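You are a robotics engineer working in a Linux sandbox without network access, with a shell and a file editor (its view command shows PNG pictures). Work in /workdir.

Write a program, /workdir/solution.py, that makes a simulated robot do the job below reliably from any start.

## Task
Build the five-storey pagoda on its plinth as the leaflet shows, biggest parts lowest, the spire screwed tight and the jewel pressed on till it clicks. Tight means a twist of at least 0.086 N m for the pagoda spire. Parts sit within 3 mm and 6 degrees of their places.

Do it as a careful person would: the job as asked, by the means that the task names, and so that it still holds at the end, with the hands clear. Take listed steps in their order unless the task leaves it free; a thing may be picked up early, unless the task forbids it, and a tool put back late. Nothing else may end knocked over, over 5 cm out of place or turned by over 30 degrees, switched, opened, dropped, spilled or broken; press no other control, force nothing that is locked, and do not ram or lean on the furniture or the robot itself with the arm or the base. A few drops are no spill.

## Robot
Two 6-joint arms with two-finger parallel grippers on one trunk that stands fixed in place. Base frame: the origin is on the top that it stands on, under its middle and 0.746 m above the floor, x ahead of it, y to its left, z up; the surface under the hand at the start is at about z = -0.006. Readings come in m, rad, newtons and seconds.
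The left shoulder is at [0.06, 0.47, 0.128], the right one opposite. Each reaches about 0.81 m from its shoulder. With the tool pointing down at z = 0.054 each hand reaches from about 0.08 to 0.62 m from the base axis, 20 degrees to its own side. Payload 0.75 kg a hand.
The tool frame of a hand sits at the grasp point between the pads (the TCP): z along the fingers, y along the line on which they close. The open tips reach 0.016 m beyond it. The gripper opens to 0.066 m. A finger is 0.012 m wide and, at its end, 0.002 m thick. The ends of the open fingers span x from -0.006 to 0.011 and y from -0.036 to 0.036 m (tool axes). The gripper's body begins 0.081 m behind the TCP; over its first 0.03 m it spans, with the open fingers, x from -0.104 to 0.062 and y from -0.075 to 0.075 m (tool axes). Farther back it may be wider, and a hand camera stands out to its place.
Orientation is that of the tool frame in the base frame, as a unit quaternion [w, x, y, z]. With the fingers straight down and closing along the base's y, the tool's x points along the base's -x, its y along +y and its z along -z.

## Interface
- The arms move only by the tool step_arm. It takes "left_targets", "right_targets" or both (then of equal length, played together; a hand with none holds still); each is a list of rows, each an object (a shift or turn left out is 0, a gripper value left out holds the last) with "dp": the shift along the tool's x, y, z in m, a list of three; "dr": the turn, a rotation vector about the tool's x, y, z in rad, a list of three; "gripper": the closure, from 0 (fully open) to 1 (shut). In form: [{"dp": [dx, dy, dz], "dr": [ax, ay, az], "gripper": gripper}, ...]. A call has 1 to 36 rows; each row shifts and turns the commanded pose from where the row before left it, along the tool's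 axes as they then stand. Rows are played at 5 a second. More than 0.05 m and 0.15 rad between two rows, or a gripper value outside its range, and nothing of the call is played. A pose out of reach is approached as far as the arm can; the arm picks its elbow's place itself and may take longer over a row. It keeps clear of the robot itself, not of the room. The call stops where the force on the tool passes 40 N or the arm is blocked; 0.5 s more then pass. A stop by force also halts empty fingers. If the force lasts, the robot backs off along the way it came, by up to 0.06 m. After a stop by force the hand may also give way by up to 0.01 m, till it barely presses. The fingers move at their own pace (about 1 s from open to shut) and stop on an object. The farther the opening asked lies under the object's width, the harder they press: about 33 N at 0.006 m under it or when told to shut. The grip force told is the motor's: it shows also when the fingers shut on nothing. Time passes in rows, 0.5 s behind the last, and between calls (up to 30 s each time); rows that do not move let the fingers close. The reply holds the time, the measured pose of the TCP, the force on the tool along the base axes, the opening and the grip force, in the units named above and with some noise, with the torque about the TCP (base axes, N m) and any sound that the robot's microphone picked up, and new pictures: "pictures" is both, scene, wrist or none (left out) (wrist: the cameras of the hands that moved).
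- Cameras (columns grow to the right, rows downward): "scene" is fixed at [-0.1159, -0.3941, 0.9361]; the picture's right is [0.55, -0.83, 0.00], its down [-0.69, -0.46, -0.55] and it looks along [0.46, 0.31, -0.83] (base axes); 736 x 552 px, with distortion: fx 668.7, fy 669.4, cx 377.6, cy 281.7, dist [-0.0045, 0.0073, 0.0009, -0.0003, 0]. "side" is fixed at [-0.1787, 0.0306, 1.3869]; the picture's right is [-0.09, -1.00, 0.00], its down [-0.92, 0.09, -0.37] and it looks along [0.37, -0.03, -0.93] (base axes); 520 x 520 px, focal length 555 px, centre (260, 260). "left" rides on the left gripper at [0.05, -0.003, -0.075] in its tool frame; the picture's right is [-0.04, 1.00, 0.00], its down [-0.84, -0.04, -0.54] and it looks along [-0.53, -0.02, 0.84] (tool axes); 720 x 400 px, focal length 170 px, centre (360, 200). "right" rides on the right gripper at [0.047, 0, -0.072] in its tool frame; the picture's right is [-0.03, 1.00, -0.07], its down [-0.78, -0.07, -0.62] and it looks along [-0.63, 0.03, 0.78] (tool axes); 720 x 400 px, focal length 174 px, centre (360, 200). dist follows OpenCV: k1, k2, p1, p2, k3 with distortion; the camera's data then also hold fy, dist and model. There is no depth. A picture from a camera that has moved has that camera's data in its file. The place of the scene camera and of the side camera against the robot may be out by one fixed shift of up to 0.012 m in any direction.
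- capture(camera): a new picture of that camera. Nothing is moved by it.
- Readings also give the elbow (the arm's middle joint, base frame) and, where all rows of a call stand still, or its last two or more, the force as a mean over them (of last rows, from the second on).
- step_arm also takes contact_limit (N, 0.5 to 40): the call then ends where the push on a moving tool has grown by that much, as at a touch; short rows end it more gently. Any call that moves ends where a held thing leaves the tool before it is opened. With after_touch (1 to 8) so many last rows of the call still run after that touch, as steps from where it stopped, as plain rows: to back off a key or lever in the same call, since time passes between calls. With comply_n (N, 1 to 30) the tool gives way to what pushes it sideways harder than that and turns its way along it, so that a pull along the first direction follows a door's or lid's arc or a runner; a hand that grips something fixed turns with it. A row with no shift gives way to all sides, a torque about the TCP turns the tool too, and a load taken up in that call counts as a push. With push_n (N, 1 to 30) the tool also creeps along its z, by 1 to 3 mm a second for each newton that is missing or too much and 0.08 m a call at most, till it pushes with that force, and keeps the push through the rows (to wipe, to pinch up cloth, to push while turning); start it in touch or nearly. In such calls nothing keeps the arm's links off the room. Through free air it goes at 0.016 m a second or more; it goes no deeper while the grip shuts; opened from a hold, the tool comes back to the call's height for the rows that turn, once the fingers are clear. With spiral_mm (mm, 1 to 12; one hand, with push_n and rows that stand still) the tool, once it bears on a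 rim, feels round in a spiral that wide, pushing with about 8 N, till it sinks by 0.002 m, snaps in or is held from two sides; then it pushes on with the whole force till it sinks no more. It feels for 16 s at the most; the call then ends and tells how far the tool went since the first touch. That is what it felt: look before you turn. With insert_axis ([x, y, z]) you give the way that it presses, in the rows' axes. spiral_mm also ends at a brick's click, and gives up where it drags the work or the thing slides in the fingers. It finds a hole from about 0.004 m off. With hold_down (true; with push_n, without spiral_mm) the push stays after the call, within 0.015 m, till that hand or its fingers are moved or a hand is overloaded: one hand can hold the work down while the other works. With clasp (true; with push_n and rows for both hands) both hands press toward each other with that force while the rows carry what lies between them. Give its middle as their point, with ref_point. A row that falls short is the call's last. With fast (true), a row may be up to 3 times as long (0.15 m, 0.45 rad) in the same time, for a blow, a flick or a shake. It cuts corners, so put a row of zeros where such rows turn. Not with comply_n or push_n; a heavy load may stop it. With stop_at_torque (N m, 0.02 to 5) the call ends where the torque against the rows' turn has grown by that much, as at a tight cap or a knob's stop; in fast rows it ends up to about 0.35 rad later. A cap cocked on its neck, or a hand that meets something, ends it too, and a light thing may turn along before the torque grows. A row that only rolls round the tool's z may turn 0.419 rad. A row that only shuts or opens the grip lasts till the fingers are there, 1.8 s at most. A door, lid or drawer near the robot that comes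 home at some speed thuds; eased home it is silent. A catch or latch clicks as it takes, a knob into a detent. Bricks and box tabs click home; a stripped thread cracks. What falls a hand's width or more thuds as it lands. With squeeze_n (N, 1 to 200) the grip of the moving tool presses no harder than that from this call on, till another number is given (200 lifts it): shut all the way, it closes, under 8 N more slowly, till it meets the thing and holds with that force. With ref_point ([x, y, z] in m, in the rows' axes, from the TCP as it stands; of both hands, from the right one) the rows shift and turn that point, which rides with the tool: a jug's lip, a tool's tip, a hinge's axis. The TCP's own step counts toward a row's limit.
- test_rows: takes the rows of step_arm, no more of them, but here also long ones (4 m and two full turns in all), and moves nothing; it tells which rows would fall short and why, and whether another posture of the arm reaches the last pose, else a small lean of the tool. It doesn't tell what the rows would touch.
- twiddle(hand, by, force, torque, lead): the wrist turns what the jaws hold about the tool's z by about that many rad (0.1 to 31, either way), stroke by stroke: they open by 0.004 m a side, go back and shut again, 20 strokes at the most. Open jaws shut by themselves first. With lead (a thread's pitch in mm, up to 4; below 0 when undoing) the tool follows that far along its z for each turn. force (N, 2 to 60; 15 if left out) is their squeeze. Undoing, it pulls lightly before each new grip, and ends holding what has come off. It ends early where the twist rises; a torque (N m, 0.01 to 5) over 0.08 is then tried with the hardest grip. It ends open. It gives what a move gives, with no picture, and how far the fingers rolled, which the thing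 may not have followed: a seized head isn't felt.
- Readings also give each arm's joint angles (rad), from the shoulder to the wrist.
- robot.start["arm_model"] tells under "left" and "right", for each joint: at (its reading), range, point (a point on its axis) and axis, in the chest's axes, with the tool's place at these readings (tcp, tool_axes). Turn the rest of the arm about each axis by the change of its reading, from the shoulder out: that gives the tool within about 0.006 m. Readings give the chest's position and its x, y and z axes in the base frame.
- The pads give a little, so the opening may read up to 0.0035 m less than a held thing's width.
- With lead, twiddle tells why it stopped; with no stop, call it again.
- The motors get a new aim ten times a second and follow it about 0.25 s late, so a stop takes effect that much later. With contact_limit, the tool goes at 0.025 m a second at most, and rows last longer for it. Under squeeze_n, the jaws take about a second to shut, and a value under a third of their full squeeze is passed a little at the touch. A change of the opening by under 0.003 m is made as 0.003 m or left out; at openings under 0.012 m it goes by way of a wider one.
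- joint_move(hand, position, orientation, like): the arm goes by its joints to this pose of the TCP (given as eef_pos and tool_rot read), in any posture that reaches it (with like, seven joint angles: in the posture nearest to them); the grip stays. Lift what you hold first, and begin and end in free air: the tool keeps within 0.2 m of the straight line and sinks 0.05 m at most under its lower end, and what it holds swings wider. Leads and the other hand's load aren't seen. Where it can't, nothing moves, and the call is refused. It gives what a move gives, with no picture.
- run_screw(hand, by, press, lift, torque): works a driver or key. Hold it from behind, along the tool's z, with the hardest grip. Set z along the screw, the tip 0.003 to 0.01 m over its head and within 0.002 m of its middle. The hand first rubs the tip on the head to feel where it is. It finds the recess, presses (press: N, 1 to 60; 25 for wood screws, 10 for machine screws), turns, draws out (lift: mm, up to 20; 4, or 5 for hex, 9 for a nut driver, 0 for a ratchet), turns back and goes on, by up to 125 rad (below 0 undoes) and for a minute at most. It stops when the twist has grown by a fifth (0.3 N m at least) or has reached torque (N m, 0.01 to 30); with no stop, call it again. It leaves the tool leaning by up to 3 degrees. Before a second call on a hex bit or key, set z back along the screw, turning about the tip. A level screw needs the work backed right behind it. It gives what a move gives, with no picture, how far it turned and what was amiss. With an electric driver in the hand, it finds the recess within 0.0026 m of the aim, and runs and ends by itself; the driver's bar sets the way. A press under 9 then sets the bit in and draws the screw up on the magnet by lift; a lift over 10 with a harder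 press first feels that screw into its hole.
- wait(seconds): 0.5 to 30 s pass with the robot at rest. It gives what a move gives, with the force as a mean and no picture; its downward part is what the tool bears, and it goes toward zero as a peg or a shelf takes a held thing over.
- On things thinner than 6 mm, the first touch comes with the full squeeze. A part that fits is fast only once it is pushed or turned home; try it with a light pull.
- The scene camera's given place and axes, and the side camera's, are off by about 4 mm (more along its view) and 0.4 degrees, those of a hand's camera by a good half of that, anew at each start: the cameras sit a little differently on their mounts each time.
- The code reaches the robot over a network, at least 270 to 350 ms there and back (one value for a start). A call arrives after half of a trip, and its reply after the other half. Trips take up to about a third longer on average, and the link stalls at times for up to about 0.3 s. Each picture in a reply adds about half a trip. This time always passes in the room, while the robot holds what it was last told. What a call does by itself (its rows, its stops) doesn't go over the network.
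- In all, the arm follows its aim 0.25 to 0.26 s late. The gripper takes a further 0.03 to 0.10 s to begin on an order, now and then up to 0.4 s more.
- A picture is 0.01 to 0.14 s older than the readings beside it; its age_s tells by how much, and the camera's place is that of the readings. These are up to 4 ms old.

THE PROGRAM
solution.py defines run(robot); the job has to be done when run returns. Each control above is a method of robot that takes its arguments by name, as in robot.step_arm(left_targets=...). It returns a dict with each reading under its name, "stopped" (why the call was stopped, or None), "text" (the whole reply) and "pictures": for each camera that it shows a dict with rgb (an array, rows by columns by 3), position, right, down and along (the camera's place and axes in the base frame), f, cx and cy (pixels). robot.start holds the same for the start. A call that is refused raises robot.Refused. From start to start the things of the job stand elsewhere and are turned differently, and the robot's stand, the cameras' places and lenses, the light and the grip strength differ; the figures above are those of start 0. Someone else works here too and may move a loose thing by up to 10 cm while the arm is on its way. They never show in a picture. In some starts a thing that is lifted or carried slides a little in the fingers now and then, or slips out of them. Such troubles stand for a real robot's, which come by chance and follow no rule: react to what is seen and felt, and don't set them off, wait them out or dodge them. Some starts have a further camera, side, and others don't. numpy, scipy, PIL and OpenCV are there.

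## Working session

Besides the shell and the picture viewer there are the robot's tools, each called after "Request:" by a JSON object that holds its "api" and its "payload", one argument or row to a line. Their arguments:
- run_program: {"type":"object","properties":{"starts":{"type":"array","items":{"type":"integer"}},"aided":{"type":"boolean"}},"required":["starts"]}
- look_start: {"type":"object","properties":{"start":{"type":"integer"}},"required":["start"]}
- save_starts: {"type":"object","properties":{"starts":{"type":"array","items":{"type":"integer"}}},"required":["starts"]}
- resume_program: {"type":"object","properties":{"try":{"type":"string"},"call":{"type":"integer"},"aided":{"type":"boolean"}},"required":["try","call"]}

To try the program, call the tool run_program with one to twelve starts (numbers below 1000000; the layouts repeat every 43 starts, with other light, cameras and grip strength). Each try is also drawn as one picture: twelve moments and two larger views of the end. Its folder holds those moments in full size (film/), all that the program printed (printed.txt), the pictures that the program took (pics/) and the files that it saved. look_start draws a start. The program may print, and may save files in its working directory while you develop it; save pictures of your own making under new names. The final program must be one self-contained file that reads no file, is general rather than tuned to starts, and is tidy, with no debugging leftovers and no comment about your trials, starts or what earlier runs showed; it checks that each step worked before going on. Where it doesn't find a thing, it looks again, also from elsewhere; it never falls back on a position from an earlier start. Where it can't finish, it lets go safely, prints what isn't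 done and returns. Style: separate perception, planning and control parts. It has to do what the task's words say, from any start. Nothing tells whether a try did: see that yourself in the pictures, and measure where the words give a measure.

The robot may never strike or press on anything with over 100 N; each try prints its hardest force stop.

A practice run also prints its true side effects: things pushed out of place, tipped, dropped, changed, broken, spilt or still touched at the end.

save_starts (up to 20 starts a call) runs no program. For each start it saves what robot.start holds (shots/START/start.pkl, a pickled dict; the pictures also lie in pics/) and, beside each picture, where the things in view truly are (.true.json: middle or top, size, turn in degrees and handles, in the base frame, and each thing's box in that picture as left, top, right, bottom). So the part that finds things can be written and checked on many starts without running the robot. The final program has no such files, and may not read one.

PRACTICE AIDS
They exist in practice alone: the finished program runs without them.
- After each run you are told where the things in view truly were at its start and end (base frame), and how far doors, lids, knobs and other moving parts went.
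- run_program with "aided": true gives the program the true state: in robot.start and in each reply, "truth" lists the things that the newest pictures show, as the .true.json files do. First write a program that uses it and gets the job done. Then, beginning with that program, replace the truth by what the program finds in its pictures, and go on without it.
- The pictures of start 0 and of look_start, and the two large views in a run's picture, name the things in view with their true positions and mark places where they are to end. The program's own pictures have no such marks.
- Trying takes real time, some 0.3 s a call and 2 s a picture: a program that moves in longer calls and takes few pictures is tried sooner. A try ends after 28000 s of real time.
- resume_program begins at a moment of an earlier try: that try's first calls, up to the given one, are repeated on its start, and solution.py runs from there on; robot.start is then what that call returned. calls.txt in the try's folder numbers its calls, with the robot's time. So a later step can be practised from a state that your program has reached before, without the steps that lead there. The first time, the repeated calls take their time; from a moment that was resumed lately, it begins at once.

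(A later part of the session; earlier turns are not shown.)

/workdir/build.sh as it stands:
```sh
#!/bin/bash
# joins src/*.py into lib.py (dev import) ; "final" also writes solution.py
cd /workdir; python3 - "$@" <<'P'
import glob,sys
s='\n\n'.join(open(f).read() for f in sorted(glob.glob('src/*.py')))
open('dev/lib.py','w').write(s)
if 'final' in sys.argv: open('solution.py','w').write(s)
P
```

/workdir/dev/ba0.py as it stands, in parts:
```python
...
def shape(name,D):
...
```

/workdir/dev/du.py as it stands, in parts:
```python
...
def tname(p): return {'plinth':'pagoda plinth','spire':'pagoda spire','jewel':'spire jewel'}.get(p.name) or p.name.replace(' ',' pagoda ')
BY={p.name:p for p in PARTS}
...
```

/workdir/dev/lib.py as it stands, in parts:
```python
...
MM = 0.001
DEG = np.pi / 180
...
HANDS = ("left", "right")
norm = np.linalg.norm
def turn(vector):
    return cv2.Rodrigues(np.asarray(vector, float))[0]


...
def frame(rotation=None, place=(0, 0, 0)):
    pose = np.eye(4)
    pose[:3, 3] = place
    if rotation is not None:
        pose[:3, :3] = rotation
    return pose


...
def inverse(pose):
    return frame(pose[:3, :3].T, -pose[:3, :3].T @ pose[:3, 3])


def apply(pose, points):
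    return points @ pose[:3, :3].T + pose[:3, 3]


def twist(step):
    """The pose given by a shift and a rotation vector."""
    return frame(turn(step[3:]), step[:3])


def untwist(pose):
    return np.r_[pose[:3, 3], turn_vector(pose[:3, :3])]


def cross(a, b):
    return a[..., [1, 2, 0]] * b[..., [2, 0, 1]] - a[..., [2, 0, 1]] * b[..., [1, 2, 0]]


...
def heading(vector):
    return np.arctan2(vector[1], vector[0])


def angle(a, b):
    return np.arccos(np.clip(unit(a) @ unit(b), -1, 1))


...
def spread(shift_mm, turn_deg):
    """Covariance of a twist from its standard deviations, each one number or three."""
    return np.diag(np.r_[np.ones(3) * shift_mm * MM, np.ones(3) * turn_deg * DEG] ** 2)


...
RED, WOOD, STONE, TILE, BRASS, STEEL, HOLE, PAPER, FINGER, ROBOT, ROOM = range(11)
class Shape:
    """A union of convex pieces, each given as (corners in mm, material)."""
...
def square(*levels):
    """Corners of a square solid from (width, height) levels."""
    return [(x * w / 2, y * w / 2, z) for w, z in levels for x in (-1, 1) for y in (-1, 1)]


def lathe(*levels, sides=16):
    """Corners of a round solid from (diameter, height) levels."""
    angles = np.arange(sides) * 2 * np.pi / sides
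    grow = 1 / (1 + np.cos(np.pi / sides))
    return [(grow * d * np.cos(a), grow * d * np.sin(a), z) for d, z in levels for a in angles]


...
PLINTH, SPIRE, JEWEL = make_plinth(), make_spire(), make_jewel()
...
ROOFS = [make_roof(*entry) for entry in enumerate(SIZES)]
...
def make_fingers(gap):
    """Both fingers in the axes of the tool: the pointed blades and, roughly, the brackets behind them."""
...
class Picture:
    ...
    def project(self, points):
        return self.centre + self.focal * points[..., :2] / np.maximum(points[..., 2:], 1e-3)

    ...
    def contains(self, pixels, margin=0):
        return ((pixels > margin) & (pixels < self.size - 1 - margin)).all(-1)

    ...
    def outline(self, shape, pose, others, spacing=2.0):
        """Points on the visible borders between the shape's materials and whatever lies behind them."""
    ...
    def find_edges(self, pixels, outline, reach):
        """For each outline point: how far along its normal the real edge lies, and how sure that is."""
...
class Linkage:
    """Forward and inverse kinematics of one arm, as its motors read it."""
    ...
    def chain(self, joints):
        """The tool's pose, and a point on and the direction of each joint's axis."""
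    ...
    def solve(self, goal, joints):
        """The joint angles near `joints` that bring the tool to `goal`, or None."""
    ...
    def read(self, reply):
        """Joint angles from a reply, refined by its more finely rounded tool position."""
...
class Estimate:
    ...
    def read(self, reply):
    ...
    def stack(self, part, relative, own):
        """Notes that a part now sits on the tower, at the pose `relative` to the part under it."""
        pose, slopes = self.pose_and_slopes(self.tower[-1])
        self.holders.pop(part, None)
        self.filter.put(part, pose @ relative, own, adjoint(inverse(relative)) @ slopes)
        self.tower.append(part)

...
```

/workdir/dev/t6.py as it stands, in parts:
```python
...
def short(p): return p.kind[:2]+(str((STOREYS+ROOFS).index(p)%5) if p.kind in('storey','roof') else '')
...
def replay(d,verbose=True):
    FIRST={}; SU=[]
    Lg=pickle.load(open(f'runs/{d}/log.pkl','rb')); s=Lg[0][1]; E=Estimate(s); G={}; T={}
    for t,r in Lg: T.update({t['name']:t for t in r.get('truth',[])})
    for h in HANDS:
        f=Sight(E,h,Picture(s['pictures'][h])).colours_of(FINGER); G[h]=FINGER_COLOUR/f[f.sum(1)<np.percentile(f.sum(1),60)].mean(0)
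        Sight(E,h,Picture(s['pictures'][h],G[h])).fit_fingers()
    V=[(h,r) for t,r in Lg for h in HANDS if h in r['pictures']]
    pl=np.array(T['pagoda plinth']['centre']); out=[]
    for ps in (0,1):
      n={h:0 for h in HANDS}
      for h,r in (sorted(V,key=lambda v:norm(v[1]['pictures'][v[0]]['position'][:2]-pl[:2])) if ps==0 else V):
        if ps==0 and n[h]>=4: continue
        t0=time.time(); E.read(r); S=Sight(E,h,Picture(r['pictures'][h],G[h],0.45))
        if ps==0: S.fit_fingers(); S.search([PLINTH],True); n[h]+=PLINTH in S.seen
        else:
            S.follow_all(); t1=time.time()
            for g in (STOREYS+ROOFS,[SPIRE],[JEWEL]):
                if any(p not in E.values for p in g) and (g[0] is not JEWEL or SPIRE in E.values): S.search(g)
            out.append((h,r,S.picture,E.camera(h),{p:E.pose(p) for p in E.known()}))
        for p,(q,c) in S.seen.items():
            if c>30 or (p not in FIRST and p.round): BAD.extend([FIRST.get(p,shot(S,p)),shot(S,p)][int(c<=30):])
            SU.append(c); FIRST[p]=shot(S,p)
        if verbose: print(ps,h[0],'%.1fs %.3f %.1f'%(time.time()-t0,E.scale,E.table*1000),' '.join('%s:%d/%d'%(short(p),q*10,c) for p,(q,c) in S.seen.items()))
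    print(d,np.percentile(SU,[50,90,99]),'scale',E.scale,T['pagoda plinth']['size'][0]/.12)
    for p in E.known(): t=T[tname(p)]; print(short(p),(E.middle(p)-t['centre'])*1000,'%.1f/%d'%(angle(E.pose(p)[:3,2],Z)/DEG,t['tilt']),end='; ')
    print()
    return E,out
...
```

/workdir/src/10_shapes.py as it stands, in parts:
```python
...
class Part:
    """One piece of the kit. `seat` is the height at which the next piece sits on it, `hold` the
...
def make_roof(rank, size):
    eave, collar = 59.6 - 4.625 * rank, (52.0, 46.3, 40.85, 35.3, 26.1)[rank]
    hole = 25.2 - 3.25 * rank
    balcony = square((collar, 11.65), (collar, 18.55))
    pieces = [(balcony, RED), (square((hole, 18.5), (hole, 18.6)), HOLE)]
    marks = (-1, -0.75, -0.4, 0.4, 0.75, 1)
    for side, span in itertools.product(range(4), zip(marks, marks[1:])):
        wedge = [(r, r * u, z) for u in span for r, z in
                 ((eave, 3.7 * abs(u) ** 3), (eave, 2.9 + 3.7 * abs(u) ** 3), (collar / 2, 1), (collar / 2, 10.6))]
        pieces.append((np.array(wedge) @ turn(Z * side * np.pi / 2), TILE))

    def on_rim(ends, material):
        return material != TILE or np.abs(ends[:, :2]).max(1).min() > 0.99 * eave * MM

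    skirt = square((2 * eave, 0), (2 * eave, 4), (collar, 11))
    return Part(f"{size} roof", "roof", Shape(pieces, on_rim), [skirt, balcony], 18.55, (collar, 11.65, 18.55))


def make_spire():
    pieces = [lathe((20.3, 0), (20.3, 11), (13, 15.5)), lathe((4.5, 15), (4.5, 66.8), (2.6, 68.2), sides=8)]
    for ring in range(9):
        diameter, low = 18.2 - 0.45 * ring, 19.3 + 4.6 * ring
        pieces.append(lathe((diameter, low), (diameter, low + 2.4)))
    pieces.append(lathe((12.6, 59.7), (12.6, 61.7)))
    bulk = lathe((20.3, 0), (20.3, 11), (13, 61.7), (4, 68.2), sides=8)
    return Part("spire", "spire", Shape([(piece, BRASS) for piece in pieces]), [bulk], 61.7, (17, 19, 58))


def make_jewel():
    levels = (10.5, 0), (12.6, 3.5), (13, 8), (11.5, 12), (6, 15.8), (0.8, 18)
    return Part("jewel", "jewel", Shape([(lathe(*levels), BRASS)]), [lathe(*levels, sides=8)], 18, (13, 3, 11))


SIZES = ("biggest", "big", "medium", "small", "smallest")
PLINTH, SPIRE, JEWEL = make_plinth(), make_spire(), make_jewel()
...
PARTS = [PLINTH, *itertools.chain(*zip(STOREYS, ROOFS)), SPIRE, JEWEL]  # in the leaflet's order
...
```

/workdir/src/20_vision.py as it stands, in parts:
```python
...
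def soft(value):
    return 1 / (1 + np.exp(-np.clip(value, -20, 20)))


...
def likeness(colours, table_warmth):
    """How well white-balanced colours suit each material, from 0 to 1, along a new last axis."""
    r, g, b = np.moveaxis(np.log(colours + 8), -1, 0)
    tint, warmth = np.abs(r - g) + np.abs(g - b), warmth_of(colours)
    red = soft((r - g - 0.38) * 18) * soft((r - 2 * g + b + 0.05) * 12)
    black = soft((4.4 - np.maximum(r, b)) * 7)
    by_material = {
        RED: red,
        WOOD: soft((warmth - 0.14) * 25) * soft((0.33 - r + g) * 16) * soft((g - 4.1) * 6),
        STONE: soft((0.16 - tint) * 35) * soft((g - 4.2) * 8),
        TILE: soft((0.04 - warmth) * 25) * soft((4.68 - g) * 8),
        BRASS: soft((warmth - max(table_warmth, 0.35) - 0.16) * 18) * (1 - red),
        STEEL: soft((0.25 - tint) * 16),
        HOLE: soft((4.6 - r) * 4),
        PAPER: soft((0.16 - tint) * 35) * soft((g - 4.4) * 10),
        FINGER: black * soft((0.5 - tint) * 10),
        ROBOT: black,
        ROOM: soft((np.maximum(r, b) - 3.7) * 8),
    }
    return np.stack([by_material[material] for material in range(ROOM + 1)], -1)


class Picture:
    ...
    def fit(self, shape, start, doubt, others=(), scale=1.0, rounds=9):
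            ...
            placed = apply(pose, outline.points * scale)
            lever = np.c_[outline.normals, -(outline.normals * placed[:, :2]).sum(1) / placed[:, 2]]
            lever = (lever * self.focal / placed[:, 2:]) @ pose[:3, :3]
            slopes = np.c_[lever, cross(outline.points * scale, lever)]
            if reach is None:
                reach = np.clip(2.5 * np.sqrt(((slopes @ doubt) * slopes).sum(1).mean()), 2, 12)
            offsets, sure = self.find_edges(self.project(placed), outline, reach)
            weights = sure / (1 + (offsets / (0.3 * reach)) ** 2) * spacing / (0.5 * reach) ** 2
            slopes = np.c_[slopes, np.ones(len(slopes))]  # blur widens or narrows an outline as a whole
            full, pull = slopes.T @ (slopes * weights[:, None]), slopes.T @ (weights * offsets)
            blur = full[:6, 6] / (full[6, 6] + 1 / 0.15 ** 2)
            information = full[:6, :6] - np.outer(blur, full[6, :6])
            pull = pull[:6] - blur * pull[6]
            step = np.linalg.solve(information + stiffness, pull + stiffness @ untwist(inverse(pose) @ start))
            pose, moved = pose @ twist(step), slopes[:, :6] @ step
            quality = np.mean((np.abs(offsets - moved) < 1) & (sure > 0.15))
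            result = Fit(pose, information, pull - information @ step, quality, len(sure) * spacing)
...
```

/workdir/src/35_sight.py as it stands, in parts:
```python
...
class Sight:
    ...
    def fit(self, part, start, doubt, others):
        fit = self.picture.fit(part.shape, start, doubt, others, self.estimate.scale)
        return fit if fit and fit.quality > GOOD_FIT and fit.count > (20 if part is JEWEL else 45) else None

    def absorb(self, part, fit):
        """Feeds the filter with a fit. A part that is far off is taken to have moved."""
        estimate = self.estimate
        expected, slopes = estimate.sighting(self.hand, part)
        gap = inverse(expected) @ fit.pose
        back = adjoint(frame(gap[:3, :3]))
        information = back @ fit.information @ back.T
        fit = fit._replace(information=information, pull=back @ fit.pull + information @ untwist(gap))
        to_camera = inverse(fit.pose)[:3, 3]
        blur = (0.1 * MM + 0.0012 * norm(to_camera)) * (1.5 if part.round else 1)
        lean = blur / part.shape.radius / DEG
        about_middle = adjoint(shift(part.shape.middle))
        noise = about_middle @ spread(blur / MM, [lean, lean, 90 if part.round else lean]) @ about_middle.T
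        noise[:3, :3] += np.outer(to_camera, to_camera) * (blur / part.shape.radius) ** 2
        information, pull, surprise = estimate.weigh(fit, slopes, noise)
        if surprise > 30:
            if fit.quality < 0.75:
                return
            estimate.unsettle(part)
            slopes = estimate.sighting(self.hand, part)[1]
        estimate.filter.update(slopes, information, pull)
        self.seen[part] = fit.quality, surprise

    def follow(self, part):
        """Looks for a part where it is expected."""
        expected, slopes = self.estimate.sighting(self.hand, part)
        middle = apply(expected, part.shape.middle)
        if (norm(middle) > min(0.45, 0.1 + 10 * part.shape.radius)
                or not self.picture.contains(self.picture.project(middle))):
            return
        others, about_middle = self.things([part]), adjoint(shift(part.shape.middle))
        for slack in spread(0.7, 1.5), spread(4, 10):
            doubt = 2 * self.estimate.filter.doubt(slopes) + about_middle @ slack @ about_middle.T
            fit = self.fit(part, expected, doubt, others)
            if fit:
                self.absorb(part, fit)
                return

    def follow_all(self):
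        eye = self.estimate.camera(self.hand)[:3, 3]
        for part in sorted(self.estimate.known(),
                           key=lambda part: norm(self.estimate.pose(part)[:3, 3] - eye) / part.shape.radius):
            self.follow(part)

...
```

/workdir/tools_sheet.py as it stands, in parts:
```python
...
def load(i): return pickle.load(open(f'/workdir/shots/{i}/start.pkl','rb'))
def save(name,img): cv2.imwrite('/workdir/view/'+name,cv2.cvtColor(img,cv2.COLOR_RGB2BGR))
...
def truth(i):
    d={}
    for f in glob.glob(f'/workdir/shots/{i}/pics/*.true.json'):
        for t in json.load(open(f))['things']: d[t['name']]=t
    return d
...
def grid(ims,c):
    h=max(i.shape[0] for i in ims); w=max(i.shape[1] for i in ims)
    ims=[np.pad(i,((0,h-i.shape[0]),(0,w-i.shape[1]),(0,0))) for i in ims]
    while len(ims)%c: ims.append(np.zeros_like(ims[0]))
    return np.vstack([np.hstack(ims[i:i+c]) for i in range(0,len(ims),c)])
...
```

```bash
cd /workdir && python3 - <<'P'
s=open('src/35_sight.py').read()
s=s.replace("def absorb(self, part, fit):","def absorb(self, part, fit, may_have_moved=True):").replace(" A part that is far off is taken to have moved.","  A fit far off the estimate is dropped, or shows a move.").replace("fit.  A","fit. A").replace("            if fit.quality < 0.75:","            if fit.quality < 0.7 or not may_have_moved:")
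s=s.replace("def follow(self, part):","def follow(self, part, may_have_moved):").replace("for slack in spread(0.7, 1.5), spread(4, 10):","for slack in [spread(0.7, 1.5), spread(4, 10)][:1 + may_have_moved]:").replace("                self.absorb(part, fit)\n                return","                self.absorb(part, fit, may_have_moved)\n                return")
s=s.replace("def follow_all(self):","def follow_all(self, focus=()):").replace("self.follow(part)","self.follow(part, part in focus)")
open('src/35_sight.py','w').write(s)
P
./build.sh; sed -i 's/S.follow_all()/S.follow_all([SPIRE,JEWEL])/' dev/t6.py; python3 dev/t7.py | grep -v ^pl; cat > dev/dims.py <<'P'
from du import *
def fitdims(make,x0,obs,sd,iters=(2.5,2,2,2,2,2,2)):
    "obs: list of (scale, pose, [(pic,cam,others)])"
    x=np.array(x0,float); poses=[o[1].copy() for o in obs]; m=len(x)
    for it,reach in enumerate(iters):
        sh=make(x); dP=np.stack([(make(x+0.01*np.eye(m)[k]).points-sh.points)/0.01 for k in range(m)],-1)
        ei=norm(sh.edges[:,:2,None]-sh.points,axis=3).argmin(2); n=m+6*len(obs); H=np.zeros((n,n)); g=np.zeros(n); res=[]; ims=[]
        for j,(s,_,views) in enumerate(obs):
            for pic,C,oth in views:
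                M=inverse(C)@poses[j]; Ms=M@np.diag([s,s,s,1]); o=pic.outline(sh,Ms,oth,0.7)
                if len(o.points)<30: continue
                Q=apply(Ms,o.points); off,w=pic.find_edges(pic.project(Q),o,reach); res+=list(off[w>.3]); w=w/(1+(off/0.5)**2)
                a=(np.c_[o.normals,-(o.normals*Q[:,:2]).sum(1)/Q[:,2]]*pic.focal/Q[:,2:])@M[:3,:3]
                A=sh.edges[:,0]; D=sh.edges[:,1]-A; P=o.points; t=np.clip(((P[:,None]-A)*D).sum(2)/(D*D).sum(1),0,1); e=norm(A+t[...,None]*D-P[:,None],axis=2).argmin(1); t=t[np.arange(len(e)),e][:,None,None]
                J=np.c_[np.einsum('nc,nck->nk',a,dP[ei[e,0]]*(1-t)+dP[ei[e,1]]*t)*s,a,cross(P*s,a)]; ix=np.r_[:m,m+6*j+np.arange(6)]
                H[np.ix_(ix,ix)]+=J.T@(J*w[:,None]); g[ix]+=J.T@(w*off)
                if it==len(iters)-1:
                    u=pic.project(Q); c=(u.min(0)+u.max(0))/2; wd=np.ptp(u,axis=0).max()*1.15+6; z=300/wd
                    im=cv2.warpAffine(np.clip(pic.rgb,0,255).astype(np.uint8),np.c_[np.eye(2)*z,150-c*z],(300,300),flags=cv2.INTER_CUBIC); v=((u-c)*z+150).round().astype(int); im[v[:,1],v[:,0]]=(0,255,0); ims.append((wd,j,im))
        H[range(m),range(m)]+=1/sd**2; g[:m]+=(x0-x)/sd**2; H[range(m,n),range(m,n)]+=np.tile([1e4]*3+[30,30,1e4],len(obs))
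        d=np.linalg.solve(H,g); x+=d[:m]; poses=[p@twist(d[m+6*j:][:6]) for j,p in enumerate(poses)]
    print(len(res),np.median(np.abs(res)),x,np.sqrt(np.diag(np.linalg.inv(H))[:m]),[round(angle(p[:3,2],Z)/DEG,1) for p in poses]); ims.sort(key=lambda a:-a[0]); return x,[i[2] for i in ims]
def gather(part,far):
    obs=[]
    for d in ('005_start0','007_start1','007_start8','007_start10'):
        s,V,P=pickle.load(open(f'/tmp/{d}.pkl','rb')); vs=[]
        for h,gap,pic,C,mt in V:
            q=(inverse(C)@P[part.name])[:3,3]
            if norm(q)<far and pic.contains(pic.project(q)): vs.append((pic,C,[(make_fingers(gap),inverse(mt))]+[(BY[n].shape,inverse(C)@M@np.diag([s,s,s,1])) for n,M in P.items() if n!=part.name]))
        obs.append((s,P[part.name],vs))
    return obs
if __name__=='__main__':
    def sp(x):
        ps=[lathe((x[0],0),(x[1],x[2]),(x[3],x[4])),lathe((x[5],15),(x[5],x[6]-1.5),(x[7],x[6]),sides=8)]
        for r in range(9): d=x[8]+(x[9]-x[8])*r/8; lo=x[10]+(x[11]-x[10])*r/8; ps.append(lathe((d,lo),(d,lo+x[12])))
        ps.append(lathe((x[13],x[14]),(x[13],x[15]))); return Shape([(p,BRASS) for p in ps])
    x,a=fitdims(sp,np.array([20.3,20.3,11,13,15.5,4.5,68.2,2.6,18.2,14.6,19.3,56.1,2.4,12.6,59.7,61.7]),gather(SPIRE,0.2),1)
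    je=lambda x: Shape([(lathe((x[0],0),(x[1],3),(x[2],7),(x[3],11),(x[4],14),(0.8,x[5])),BRASS)])
    x,b=fitdims(je,np.array([10.5,12.6,13,12,8.5,18]),gather(JEWEL,0.2),1)
    save('sheet.png',grid(a[:5]+b[:5],5))
    for k,p in enumerate(ROOFS):
        def ro(x):
            c=[np.array(q)/MM for q in p.shape.corners]; c[0]=np.array(square((x[1],x[3]),(x[1],x[2]))); c[1]=np.array(square((x[0],x[2]-.05),(x[0],x[2]+.05))); e=p.width/2
            return Shape(list(zip(c,p.shape.materials)),lambda en,m:m!=TILE or np.abs(en[:,:2]).max(1).min()>.99*e)
        fitdims(ro,np.array([25.2-3.25*k,p.hold_width/MM,18.55,11.65]),gather(p,0.22),1,(2,2,2))
P
python3 dev/dims.py
```

```text
005_start0 [ 1.74  5.51 14.58] scale 0.9988148564721887 1.0083333333333333
007_start1 [ 1.49  5.59 11.23] scale 1.0038401255645941 1.0083333333333333
007_start8 [ 1.36  5.03 14.21] scale 1.0129689997337405 1.0166666666666666
007_start10 [ 3.03 11.17 26.84] scale 1.0721439690023897 1.0750000000000002
10363 0.497271403670311 [19.9  19.74 11.45 12.54 15.21  4.76 68.46  3.05 16.92 12.55 19.8  56.08  2.08 10.73 59.94 61.69] [0.07 0.08 0.09 0.26 0.09 0.11 0.15 0.34 0.05 0.05 0.04 0.06 0.03 0.11 0.22 0.08] [np.float64(95.1), np.float64(95.1), np.float64(93.9), np.float64(95.5)]
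2575 0.4090571701526642 [10.45 12.3  12.5  12.27  9.6  18.58] [0.2  0.12 0.09 0.1  0.18 0.13] [np.float64(16.3), np.float64(65.7), np.float64(93.4), np.float64(90.5)]
5048 0.2804327756166458 [24.57 51.87 18.77 11.8 ] [0.05 0.07 0.1  0.66] [np.float64(0.0), np.float64(0.4), np.float64(0.3), np.float64(0.8)]
4854 0.2720203548669815 [21.3  46.23 18.67 11.24] [0.07 0.08 0.06 0.18] [np.float64(0.1), np.float64(0.3), np.float64(0.5), np.float64(0.4)]
5400 0.5204889327287674 [18.08 40.71 18.75 10.99] [0.05 0.06 0.05 0.19] [np.float64(0.2), np.float64(0.4), np.float64(0.2), np.float64(2.9)]
1945 1.066083237528801 [14.85 35.4  18.17 10.78] [0.14 0.14 0.09 0.3 ] [np.float64(1.1), np.float64(5.1), np.float64(0.2), np.float64(0.6)]
3964 0.33178386837244034 [11.66 26.24 18.51 11.39] [0.06 0.07 0.06 0.15] [np.float64(0.5), np.float64(0.9), np.float64(0.4), np.float64(0.4)]
```

View /workdir/view/sheet.png

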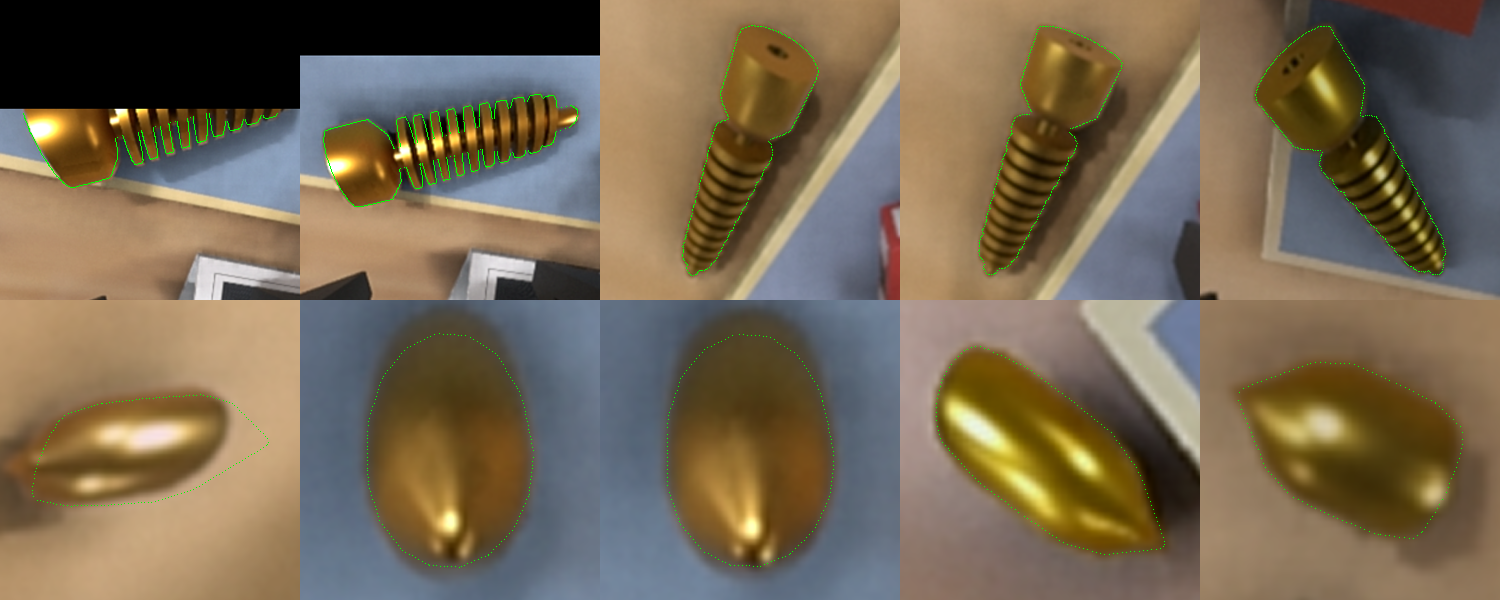

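```bash
cd /workdir && python3 - <<'P'
s=open('src/10_shapes.py').read()
a=s.index('def make_spire'); b=s.index('SIZES = ')
s=s[:a]+'''def make_spire():
    pieces = [lathe((20, 0), (20, 11.3), (12.5, 15.2)), lathe((4.7, 15), (4.7, 67), (3, 68.4), sides=8)]
    for ring in range(9):
        diameter, low = 17.1 - 0.55 * ring, 19.8 + 4.535 * ring
        pieces.append(lathe((diameter, low), (diameter, low + 2.1)))
    pieces.append(lathe((10.9, 59.9), (10.9, 61.7)))
    bulk = lathe((20, 0), (20, 11), (12, 61.7), (4, 68.4), sides=8)
    return Part("spire", "spire", Shape([(piece, BRASS) for piece in pieces]), [bulk], 61.7, (17, 19, 58))


def make_jewel():
    levels = (10.5, 0), (12.4, 3), (12.7, 7), (12.4, 11), (9.4, 14), (0.8, 18.3)
    return Part("jewel", "jewel", Shape([(lathe(*levels), BRASS)]), [lathe(*levels, sides=8)], 18, (12.7, 3, 11))


'''+s[b:]
s=s.replace("hole = 25.2 - 3.25 * rank","hole = 24.57 - 3.24 * rank").replace("(52.0, 46.3, 40.85, 35.3, 26.1)","(51.9, 46.3, 40.8, 35.3, 26.2)").replace("(collar, 11.65), (collar, 18.55))","(collar, 11.3), (collar, 18.55))")
open('src/10_shapes.py','w').write(s)
P
./build.sh; cat > dev/t9.py <<'P'
from dims import *
for d in ('007_start10','007_start8','007_start1'):
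  Lg=pickle.load(open(f'runs/{d}/log.pkl','rb')); T={}
  for t,r in Lg:
    for t in r.get('truth',[]):
        if t['name'] in T and T[t['name']]['centre']!=t['centre']: print(d,r['time_s'],t['name'],T[t['name']]['centre'],t['centre'])
        T[t['name']]=t
  print([ (T[tname(p)]['size'][0]/p.width).round(3).item() for p in PARTS])
ims=[]
for k in (2,3):
  p=ROOFS[k]
  def ro(x):
    c=[np.array(q)/MM*[x[4]/100,x[4]/100,1] for q in p.shape.corners]; c[0]=np.array(square((x[1],x[3]),(x[1],x[2]))); c[1]=np.array(square((x[0],x[2]-.05),(x[0],x[2]+.05))); e=p.width/2*x[4]/100
    return Shape(list(zip(c,p.shape.materials)),lambda en,m:m!=TILE or np.abs(en[:,:2]).max(1).min()>.99*e)
  for o in gather(p,0.3): x,im=fitdims(ro,np.array([24.6-3.25*k,p.hold_width/MM,18.55,11.65,100]),[o],1,(5,4,3,2,2,2,2)); ims.append(im[0])
save('sheet.png',grid(ims,4))
P
python3 dev/t9.py
```

```text
[1.075, 1.084, 1.065, 1.085, 1.064, 1.086, 1.072, 1.087, 1.072, 1.089, 1.071, 1.089, 1.092]
[1.017, 1.028, 1.007, 1.022, 1.01, 1.015, 1.013, 1.033, 1.006, 1.025, 1.01, 1.04, 1.014]
[1.008, 1.009, 0.998, 1.001, 1.0, 1.015, 1.003, 1.006, 0.995, 1.025, 0.998, 1.04, 1.014]
8163 0.3907102197408676 [18.13 40.86 18.39 10.82 99.91] [0.05 0.05 0.04 0.12 0.03] [np.float64(0.2)]
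3395 0.2172960638999939 [ 17.88  40.75  18.86  12.56 100.21] [0.08 0.12 0.1  0.39 0.09] [np.float64(0.5)]
2937 0.17575055360794067 [17.75 40.43 18.97 12.61 99.66] [0.12 0.15 0.13 0.44 0.13] [np.float64(0.4)]
3870 0.4966057613492012 [ 17.93  40.47  19.26  12.26 101.14] [0.07 0.11 0.17 0.77 0.11] [np.float64(2.5)]
3108 0.573337584733963 [14.67 35.17 18.47 11.15 99.35] [0.1  0.12 0.09 0.3  0.07] [np.float64(0.3)]
1680 0.31944354623556137 [14.79 35.25 17.96 11.21 99.04] [0.12 0.15 0.16 0.4  0.19] [np.float64(5.2)]
3811 0.2584245353937149 [14.7  34.95 18.94 12.29 99.82] [0.07 0.1  0.11 0.53 0.1 ] [np.float64(0.3)]
4428 0.3191838264465332 [14.25 34.94 18.34 11.15 99.16] [0.11 0.1  0.06 0.35 0.09] [np.float64(0.8)]
```

```bash
cd /workdir && cat > dev/t9.py <<'P'
from dims import *
ims=[]
for k,j in ((2,3),(3,0),(2,0)):
  p=ROOFS[k]; s,P,vs=gather(p,0.3)[j]; vs.sort(key=lambda v:norm((inverse(v[1])@P)[:3,3])); n=0
  for pic,C,oth in vs:
    M=inverse(C)@P@np.diag([s,s,s,1]); o=pic.outline(p.shape,M,oth,1.5)
    if len(o.points)<200: continue
    u=pic.project(apply(M,o.points)); c=(u.min(0)+u.max(0))/2; wd=np.ptp(u,axis=0).max()*1.1+6; z=480/wd
    im=cv2.warpAffine(np.clip(pic.rgb*1.3,0,255).astype(np.uint8),np.c_[np.eye(2)*z,240-c*z],(480,480),flags=cv2.INTER_CUBIC); v=((u-c)*z+240).round().astype(int); im[v[:,1],v[:,0]]=(0,255,0)
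    off,w=pic.find_edges(u,o,2); v=((u+o.normals*off[:,None]-c)*z+240).round().astype(int)[w>.15].clip(0,479); im[v[:,1],v[:,0]]=(255,255,0); ims.append(im); n+=1
    if n==2: break
save('sheet.png',grid(ims,3))
P
python3 dev/t9.py
```

```text
(no output)
```

View /workdir/view/sheet.png

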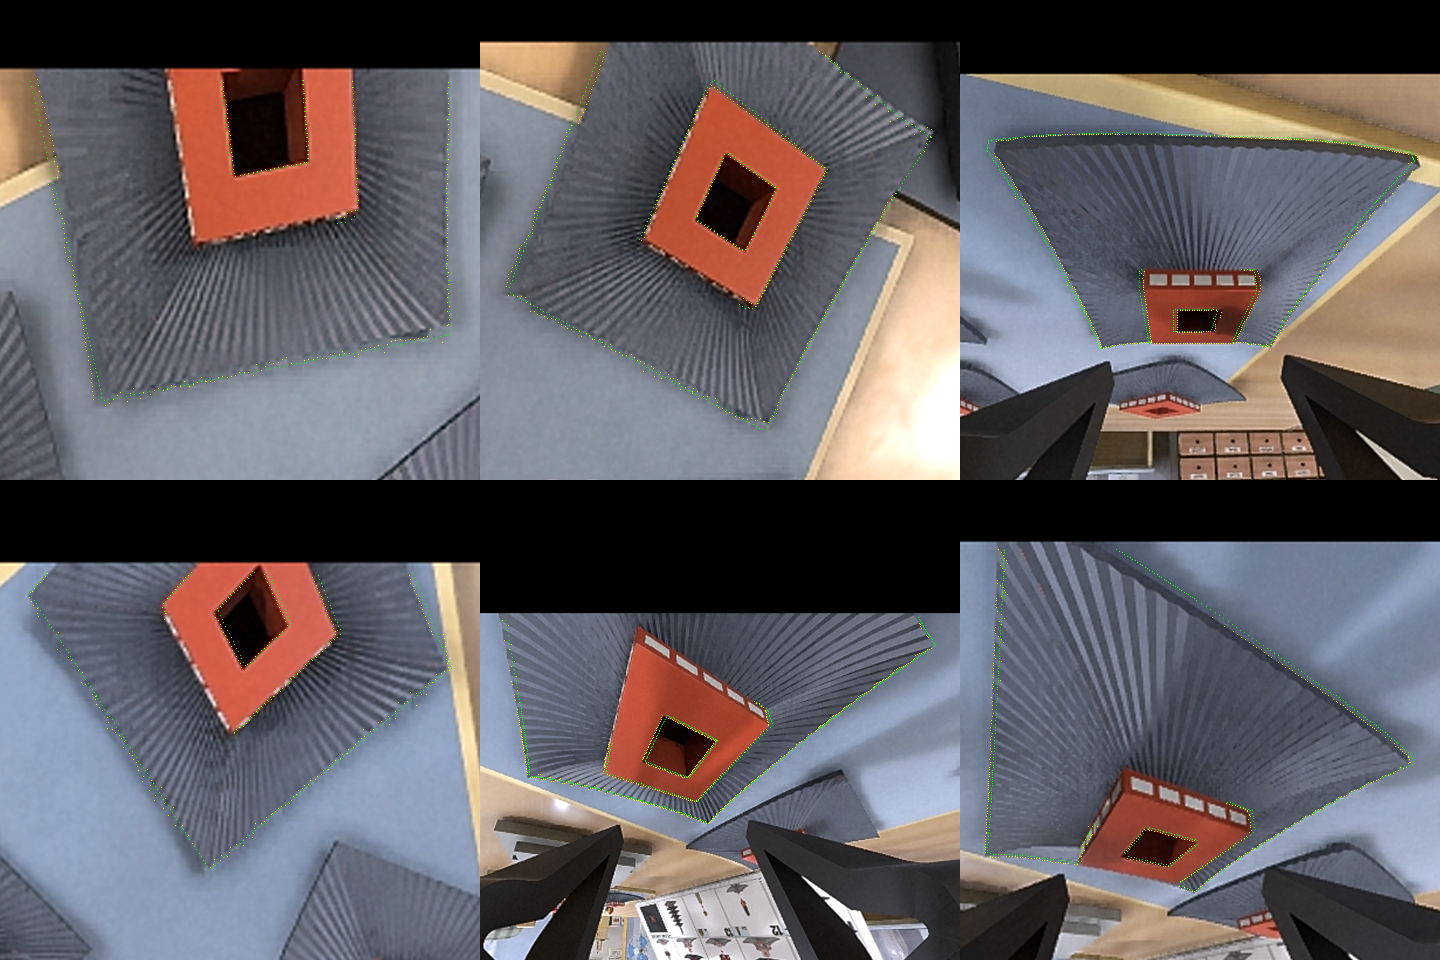

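```bash
cd /workdir && python3 - <<'P'
s=open('src/20_vision.py').read()
s=s.replace("soft((4.68 - g) * 8)","soft((4.78 - g) * 5)").replace("            slopes = np.c_[slopes, np.ones","            weights *= np.where(outline.inside == TILE, 0.3, 1)  # eaves are easily taken for their shadows\n            slopes = np.c_[slopes, np.ones")
open('src/20_vision.py','w').write(s)
P
./build.sh; python3 dev/t6.py 007_start10 007_start8 | cut -c1-480
python3 -c "
import sys; sys.path.insert(0,'dev')
from du import *
np.set_printoptions(precision=4)
s=load(3)
for h in HANDS:
    L=Linkage(s,h); print(*L.chain(np.zeros(6)),sep='\n')
    break
d=[]; st=[]
for i in range(43):
    T=truth(i); s=load(i); st+=[np.abs(s[h+'_eef_pos']) for h in HANDS]
    for p in PARTS:
        if tname(p) in T: c=np.array(T[tname(p)]['centre']); d.append((norm(c[:2]),norm(np.abs(c[:2])-[.06,.47]),i,short(p)))
print([(round(a,3).item(),c,e) for a,b,c,e in sorted(d)[:6]]); print([(round(b,3).item(),c,e) for a,b,c,e in sorted(d,key=lambda x:x[1])[:16]]); print(np.min(st,0),np.max(st,0))
ims=[]
for i in (0,5,12,21,30,33):
    s=load(i); ims.append(cv2.resize(s['pictures']['scene']['rgb'],(520,390)))
save('sheet.png',grid(ims,3))
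"
```

```text
007_start10 [ 1.96  8.86 26.94] scale 1.0717037715024367 1.0750000000000002
pl [-8.63  0.32 -1.74] 0.1/0; st0 [-8.4   1.13 -1.12] 0.8/0; ro0 [-10.32   0.62  -5.13] 0.7/0; st1 [-6.69  1.32 -2.3 ] 1.1/0; ro1 [-8.63  0.88 -4.25] 0.4/0; st2 [-8.22  1.12 -1.84] 0.2/0; ro2 [-8.3  -0.13 -3.38] 1.4/0; st3 [-8.01  1.77 -2.21] 1.0/0; ro3 [-8.73  1.   -2.37] 0.6/0; st4 [-8.36  1.27 -0.92] 0.8/0; ro4 [-8.98  1.3  -4.72] 0.5/0; sp [-25.79 -13.79  19.43] 19.5/95; je [241.95  60.48   9.32] 99.6/90; 
left [ 3.15 -1.31  0.56 -5.41 44.74 56.43] [ 0.11  2.45 -1.64 -4.36  1.15 -0.  ]
right [-12.35   3.48   8.41  53.69  29.99 -47.56] [ 1.53 -3.22  4.76  0.27  3.48 -0.  ]
007_start8 [ 1.24  4.59 12.5 ] scale 1.0118222556617364 1.0166666666666666
pl [ 1.76  0.38 -2.85] 0.0/0; st0 [ 1.99 -0.01 -2.16] 9.2/9; ro0 [ 2.05 -0.19 -3.52] 0.1/0; st1 [ 1.61 -0.01 -3.05] 0.4/0; ro1 [ 0.99 -0.82 -3.26] 0.4/0; st2 [ 1.41  0.21 -2.97] 0.3/0; ro2 [ 0.73 -0.68 -3.39] 0.2/0; st3 [ 2.02 -0.02 -3.21] 0.6/0; ro3 [ 1.41 -0.76 -3.07] 0.3/0; st4 [ 2.17  0.24 -2.41] 0.5/0; ro4 [ 1.84  0.16 -3.04] 0.3/0; sp [ 1.68 -0.38 -2.91] 92.5/94; je [ 1.81 -0.11 -1.5 ] 91.0/90; 
left [-20.95   8.95   0.46  65.94  -8.72 -16.29] [ 2.28  2.09 -3.41 -2.49 -6.36  0.  ]
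right [-14.35  -3.76   3.13  42.23 -13.73  -3.24] [-0.45 -1.23  2.42  3.82  4.84 -0.  ]
[[ 1.      0.0009 -0.0008  0.1194]
 [-0.0009  1.      0.      0.4699]
 [ 0.0008 -0.      1.      0.9277]
 [ 0.      0.      0.      1.    ]]
[[0.0599 0.4699 0.08  ]
 [0.0599 0.4699 0.128 ]
 [0.1195 0.4699 0.4281]
 [0.1194 0.4699 0.628 ]
 [0.1195 0.4699 0.728 ]
 [0.1195 0.4699 0.8327]]
[[ 0.      0.     -1.    ]
 [ 0.      1.      0.    ]
 [ 0.      1.      0.    ]
 [-0.0001  0.     -1.    ]
 [ 0.0001  1.      0.    ]
 [-0.      0.     -1.    ]]
[(0.133, 2, 'st2'), (0.145, 36, 'st2'), (0.163, 36, 'st0'), (0.176, 2, 'st0'), (0.185, 27, 'st2'), (0.193, 19, 'st2')]
[(0.12, 5, 'je'), (0.128, 29, 'je'), (0.139, 33, 'je'), (0.142, 37, 'st1'), (0.144, 4, 'je'), (0.147, 39, 'je'), (0.15, 37, 'je'), (0.151, 26, 'je'), (0.151, 16, 'je'), (0.156, 21, 'je'), (0.165, 31, 'ro3'), (0.165, 36, 'sp'), (0.166, 27, 'ro4'), (0.166, 35, 'ro3'), (0.168, 4, 'st0'), (0.168, 23, 'je')]
[0.2696 0.0007 0.2027] [0.4236 0.4823 0.3341]
```

View /workdir/view/sheet.png

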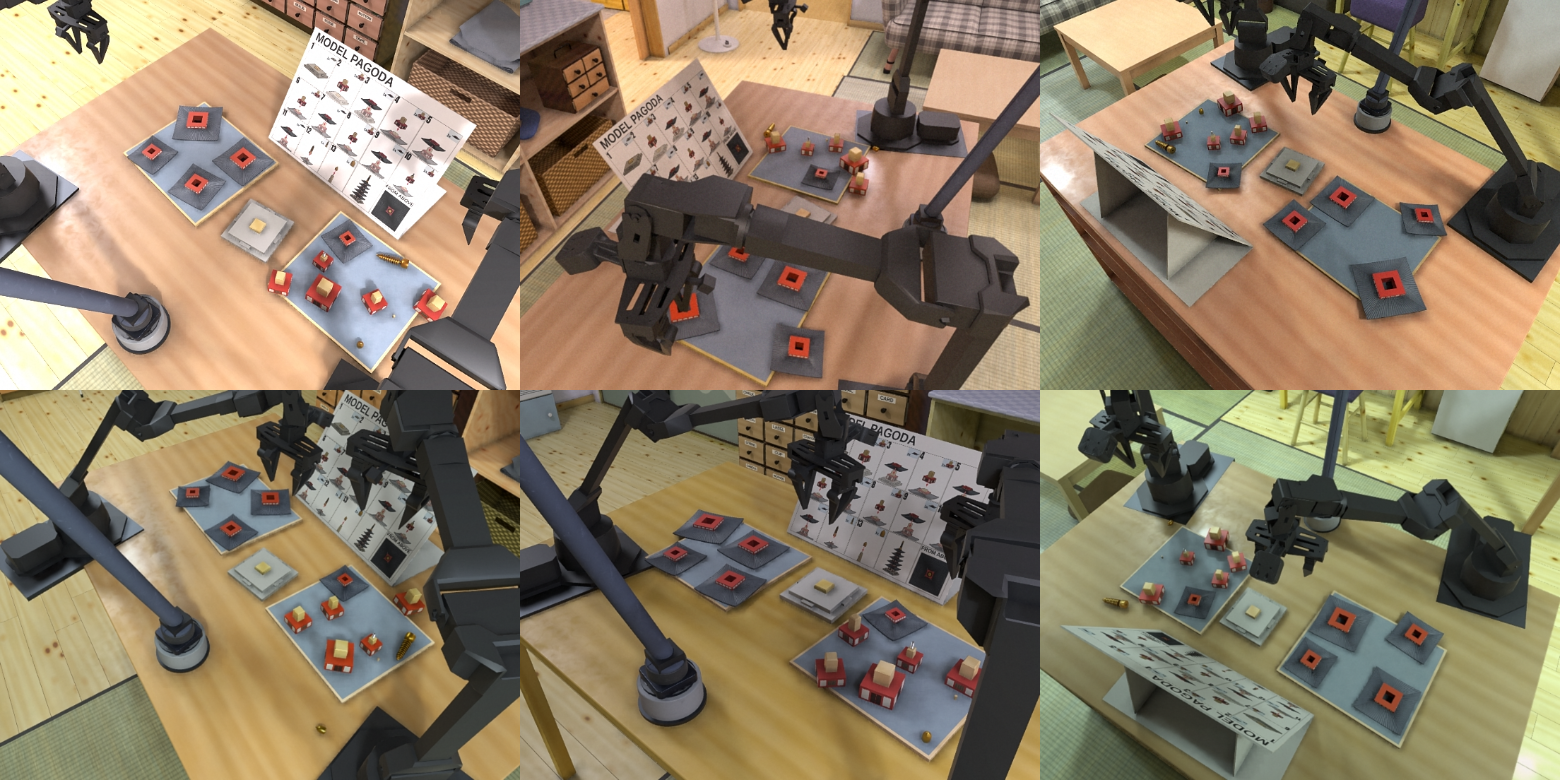

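```bash
cd /workdir && cat > src/25_arm.py <<'P'
# ======================================================================================================
# Perception: the arms' geometry and readings
# ======================================================================================================

JOINTS = [0, 1, 3, 4, 5, 6]  # the third of the seven reported angles is no joint on these arms


class Linkage:
    """Forward and inverse kinematics of one arm, as its motors read it. At zero it stands straight up."""

    AXES = np.array([-Z, Y, Y, -Z, Y, -Z])

    def __init__(self, start, hand):
        model = start["arm_model"][hand]
        points = np.array([*np.array(model["point"])[JOINTS], model["tcp"]]) + start["chest position"]
        self.hand, self.limits = hand, np.array(model["range"])[JOINTS]
        self.foot, self.shoulder = points[:2]
        self.links, rotation = np.empty((6, 3)), np.eye(3)
        for i, reading in enumerate(np.array(model["at"])[JOINTS]):
            rotation = rotation @ turn(self.AXES[i] * reading)
            self.links[i] = (points[i + 1] - points[i]) @ rotation
        self.links[np.abs(self.links) < 2 * MM] = 0

    def chain(self, joints):
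        """The tool's pose, and a point on and the direction of each joint's axis."""
        rotation, place = np.eye(3), self.foot
        pivots, axes = np.empty((6, 3)), np.empty((6, 3))
        for i, vector in enumerate(self.AXES * joints[:, None]):
            pivots[i], axes[i] = place, rotation @ self.AXES[i]
            rotation = rotation @ turn(vector)
            place = place + rotation @ self.links[i]
        return frame(rotation, place), pivots, axes

    def forward(self, joints):
        return self.chain(joints)[0]

    def jacobian(self, joints):
        """The tool's pose, and its twist in its own axes for each joint."""
        pose, pivots, axes = self.chain(joints)
        back = pose[:3, :3]
        return pose, np.c_[cross(axes, pose[:3, 3] - pivots) @ back, axes @ back].T

    def solve(self, goal):
        """The joint angles, elbow up and wrist bent forward, that bring the tool to `goal`, or None."""
        upper, lower = norm(self.links[1]), self.links[2:4, 2].sum()
        wrist = goal[:3, 3] - goal[:3, 2] * self.links[4:, 2].sum() - self.shoulder
        cosine = (wrist @ wrist - upper ** 2 - lower ** 2) / (2 * upper * lower)
        if abs(cosine) > 1:
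            return None
        bend, crank = np.arccos(cosine), angle(self.links[1], Z)
        lean = angle(wrist, Z) - np.arctan2(lower * np.sin(bend), upper + lower * cosine)
        rest = (turn(Z * heading(wrist)) @ turn(Y * (lean + bend))).T @ goal[:3, :3]
        return np.array([-heading(wrist), lean - crank, bend + crank, -heading(rest[:, 2]),
                         angle(rest[:, 2], Z), -np.arctan2(rest[2, 1], -rest[2, 0])])

    def read(self, reply):
        """Joint angles from a reply, refined by its more finely rounded tool position."""
        joints = np.array(reply[f"{self.hand}_joint angles"])[JOINTS]
        told = frame(Rotation.from_quat(np.roll(reply[f"{self.hand}_tool_rot"], -1)).as_matrix(),
                     reply[f"{self.hand}_eef_pos"])
        pose, slopes = self.jacobian(joints)
        trust = np.array([3.0] * 3 + [0.4] * 3)
        slopes, miss = slopes * trust[:, None], untwist(inverse(pose) @ told) * trust
        return joints + np.linalg.solve(slopes.T @ slopes + np.eye(6), slopes.T @ miss)
P
./build.sh; python3 -c "
import sys; sys.path.insert(0,'dev')
from du import *
for d in ('005_start0','007_start1','007_start10'):
  Lg=pickle.load(open(f'runs/{d}/log.pkl','rb'))
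  for h in HANDS:
    L=Linkage(Lg[0][1],h); e=[]
    for t,s in Lg:
        q=np.array(s[h+'_joint angles'])[JOINTS]; e.append(np.r_[untwist(inverse(L.forward(q))@frame(Rotation.from_quat(np.roll(s[h+'_tool_rot'],-1)).as_matrix(),s[h+'_eef_pos']))*1000,np.abs(L.solve(L.forward(q))-q).max()])
    print(np.mean(e,0),np.std(e,0))
print(L.links*1000); print(Lg[5][1]['text'])
"
```

```text
[-0.09  0.15  0.18 -0.82 -0.43 -0.16  0.  ] [0.24 0.23 0.17 0.66 0.72 0.83 0.  ]
[ 201.42  323.24  -52.81   -5.97   -0.8  -561.58    0.11] [ 247.58  176.9   145.55  607.27    1.46 1182.5     0.08]
[ 0.13 -0.07 -0.17  0.88 -1.26 -1.31  0.  ] [0.17 0.16 0.22 0.44 0.77 0.96 0.  ]Traceback (most recent call last):
  File "<string>", line 9, in <module>
    q=np.array(s[h+'_joint angles'])[JOINTS]; e.append(np.r_[untwist(inverse(L.forward(q))@frame(Rotation.from_quat(np.roll(s[h+'_tool_rot'],-1)).as_matrix(),s[h+'_eef_pos']))*1000,np.abs(L.solve(L.forward(q))-q).max()])
                                                                                                                                                                                            ~~~~~~~~~~~~~~~~~~~~~^~
TypeError: unsupported operand type(s) for -: 'NoneType' and 'float'
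```

```bash
cd /workdir && python3 -c "
import sys; sys.path.insert(0,'dev')
from du import *
s=load(0)
for h in HANDS: print(s['arm_model'][h]['axis'],s['arm_model'][h]['range'],Linkage(s,h).links*1000)
"
```

```text
[[0.0, 0.0, -1.0], [0.0026, 1.0, 0.0], [0.0, 0.0, 0.0], [0.0026, 1.0, 0.0], [-0.9955, 0.0026, 0.0943], [0.0029, 1.0, 0.0034], [0.0148, -0.0035, 0.9999]] [[-3.05433, 3.05433], [-1.81514, 1.22173], [0.0, 0.0], [0.03491, 3.10669], [-3.05433, 3.05433], [-1.8326, 2.19911], [-3.05433, 3.05433]] [[  0.     0.    48.  ]
 [ 59.58   0.   300.08]
 [  0.     0.   200.  ]
 [  0.     0.    99.94]
 [  0.     0.   104.71]
 [  0.     0.    95.01]]
[[0.0, 0.0, 1.0], [0.0436, 0.999, 0.0], [0.0, 0.0, 0.0], [0.0436, 0.999, 0.0], [0.9759, -0.0426, 0.2138], [0.0435, 0.9991, 0.0008], [-0.0123, 0.0013, -0.9999]] [[-3.05433, 3.05433], [-1.81514, 1.22173], [0.0, 0.0], [0.03491, 3.10669], [-3.05433, 3.05433], [-1.8326, 2.19911], [-3.05433, 3.05433]] [[  0.     0.    48.  ]
 [ 59.5    0.   300.06]
 [  0.   -17.01 199.29]
 [  0.    -8.45  99.63]
 [  0.     0.   104.71]
 [  0.     0.    95.01]]
```

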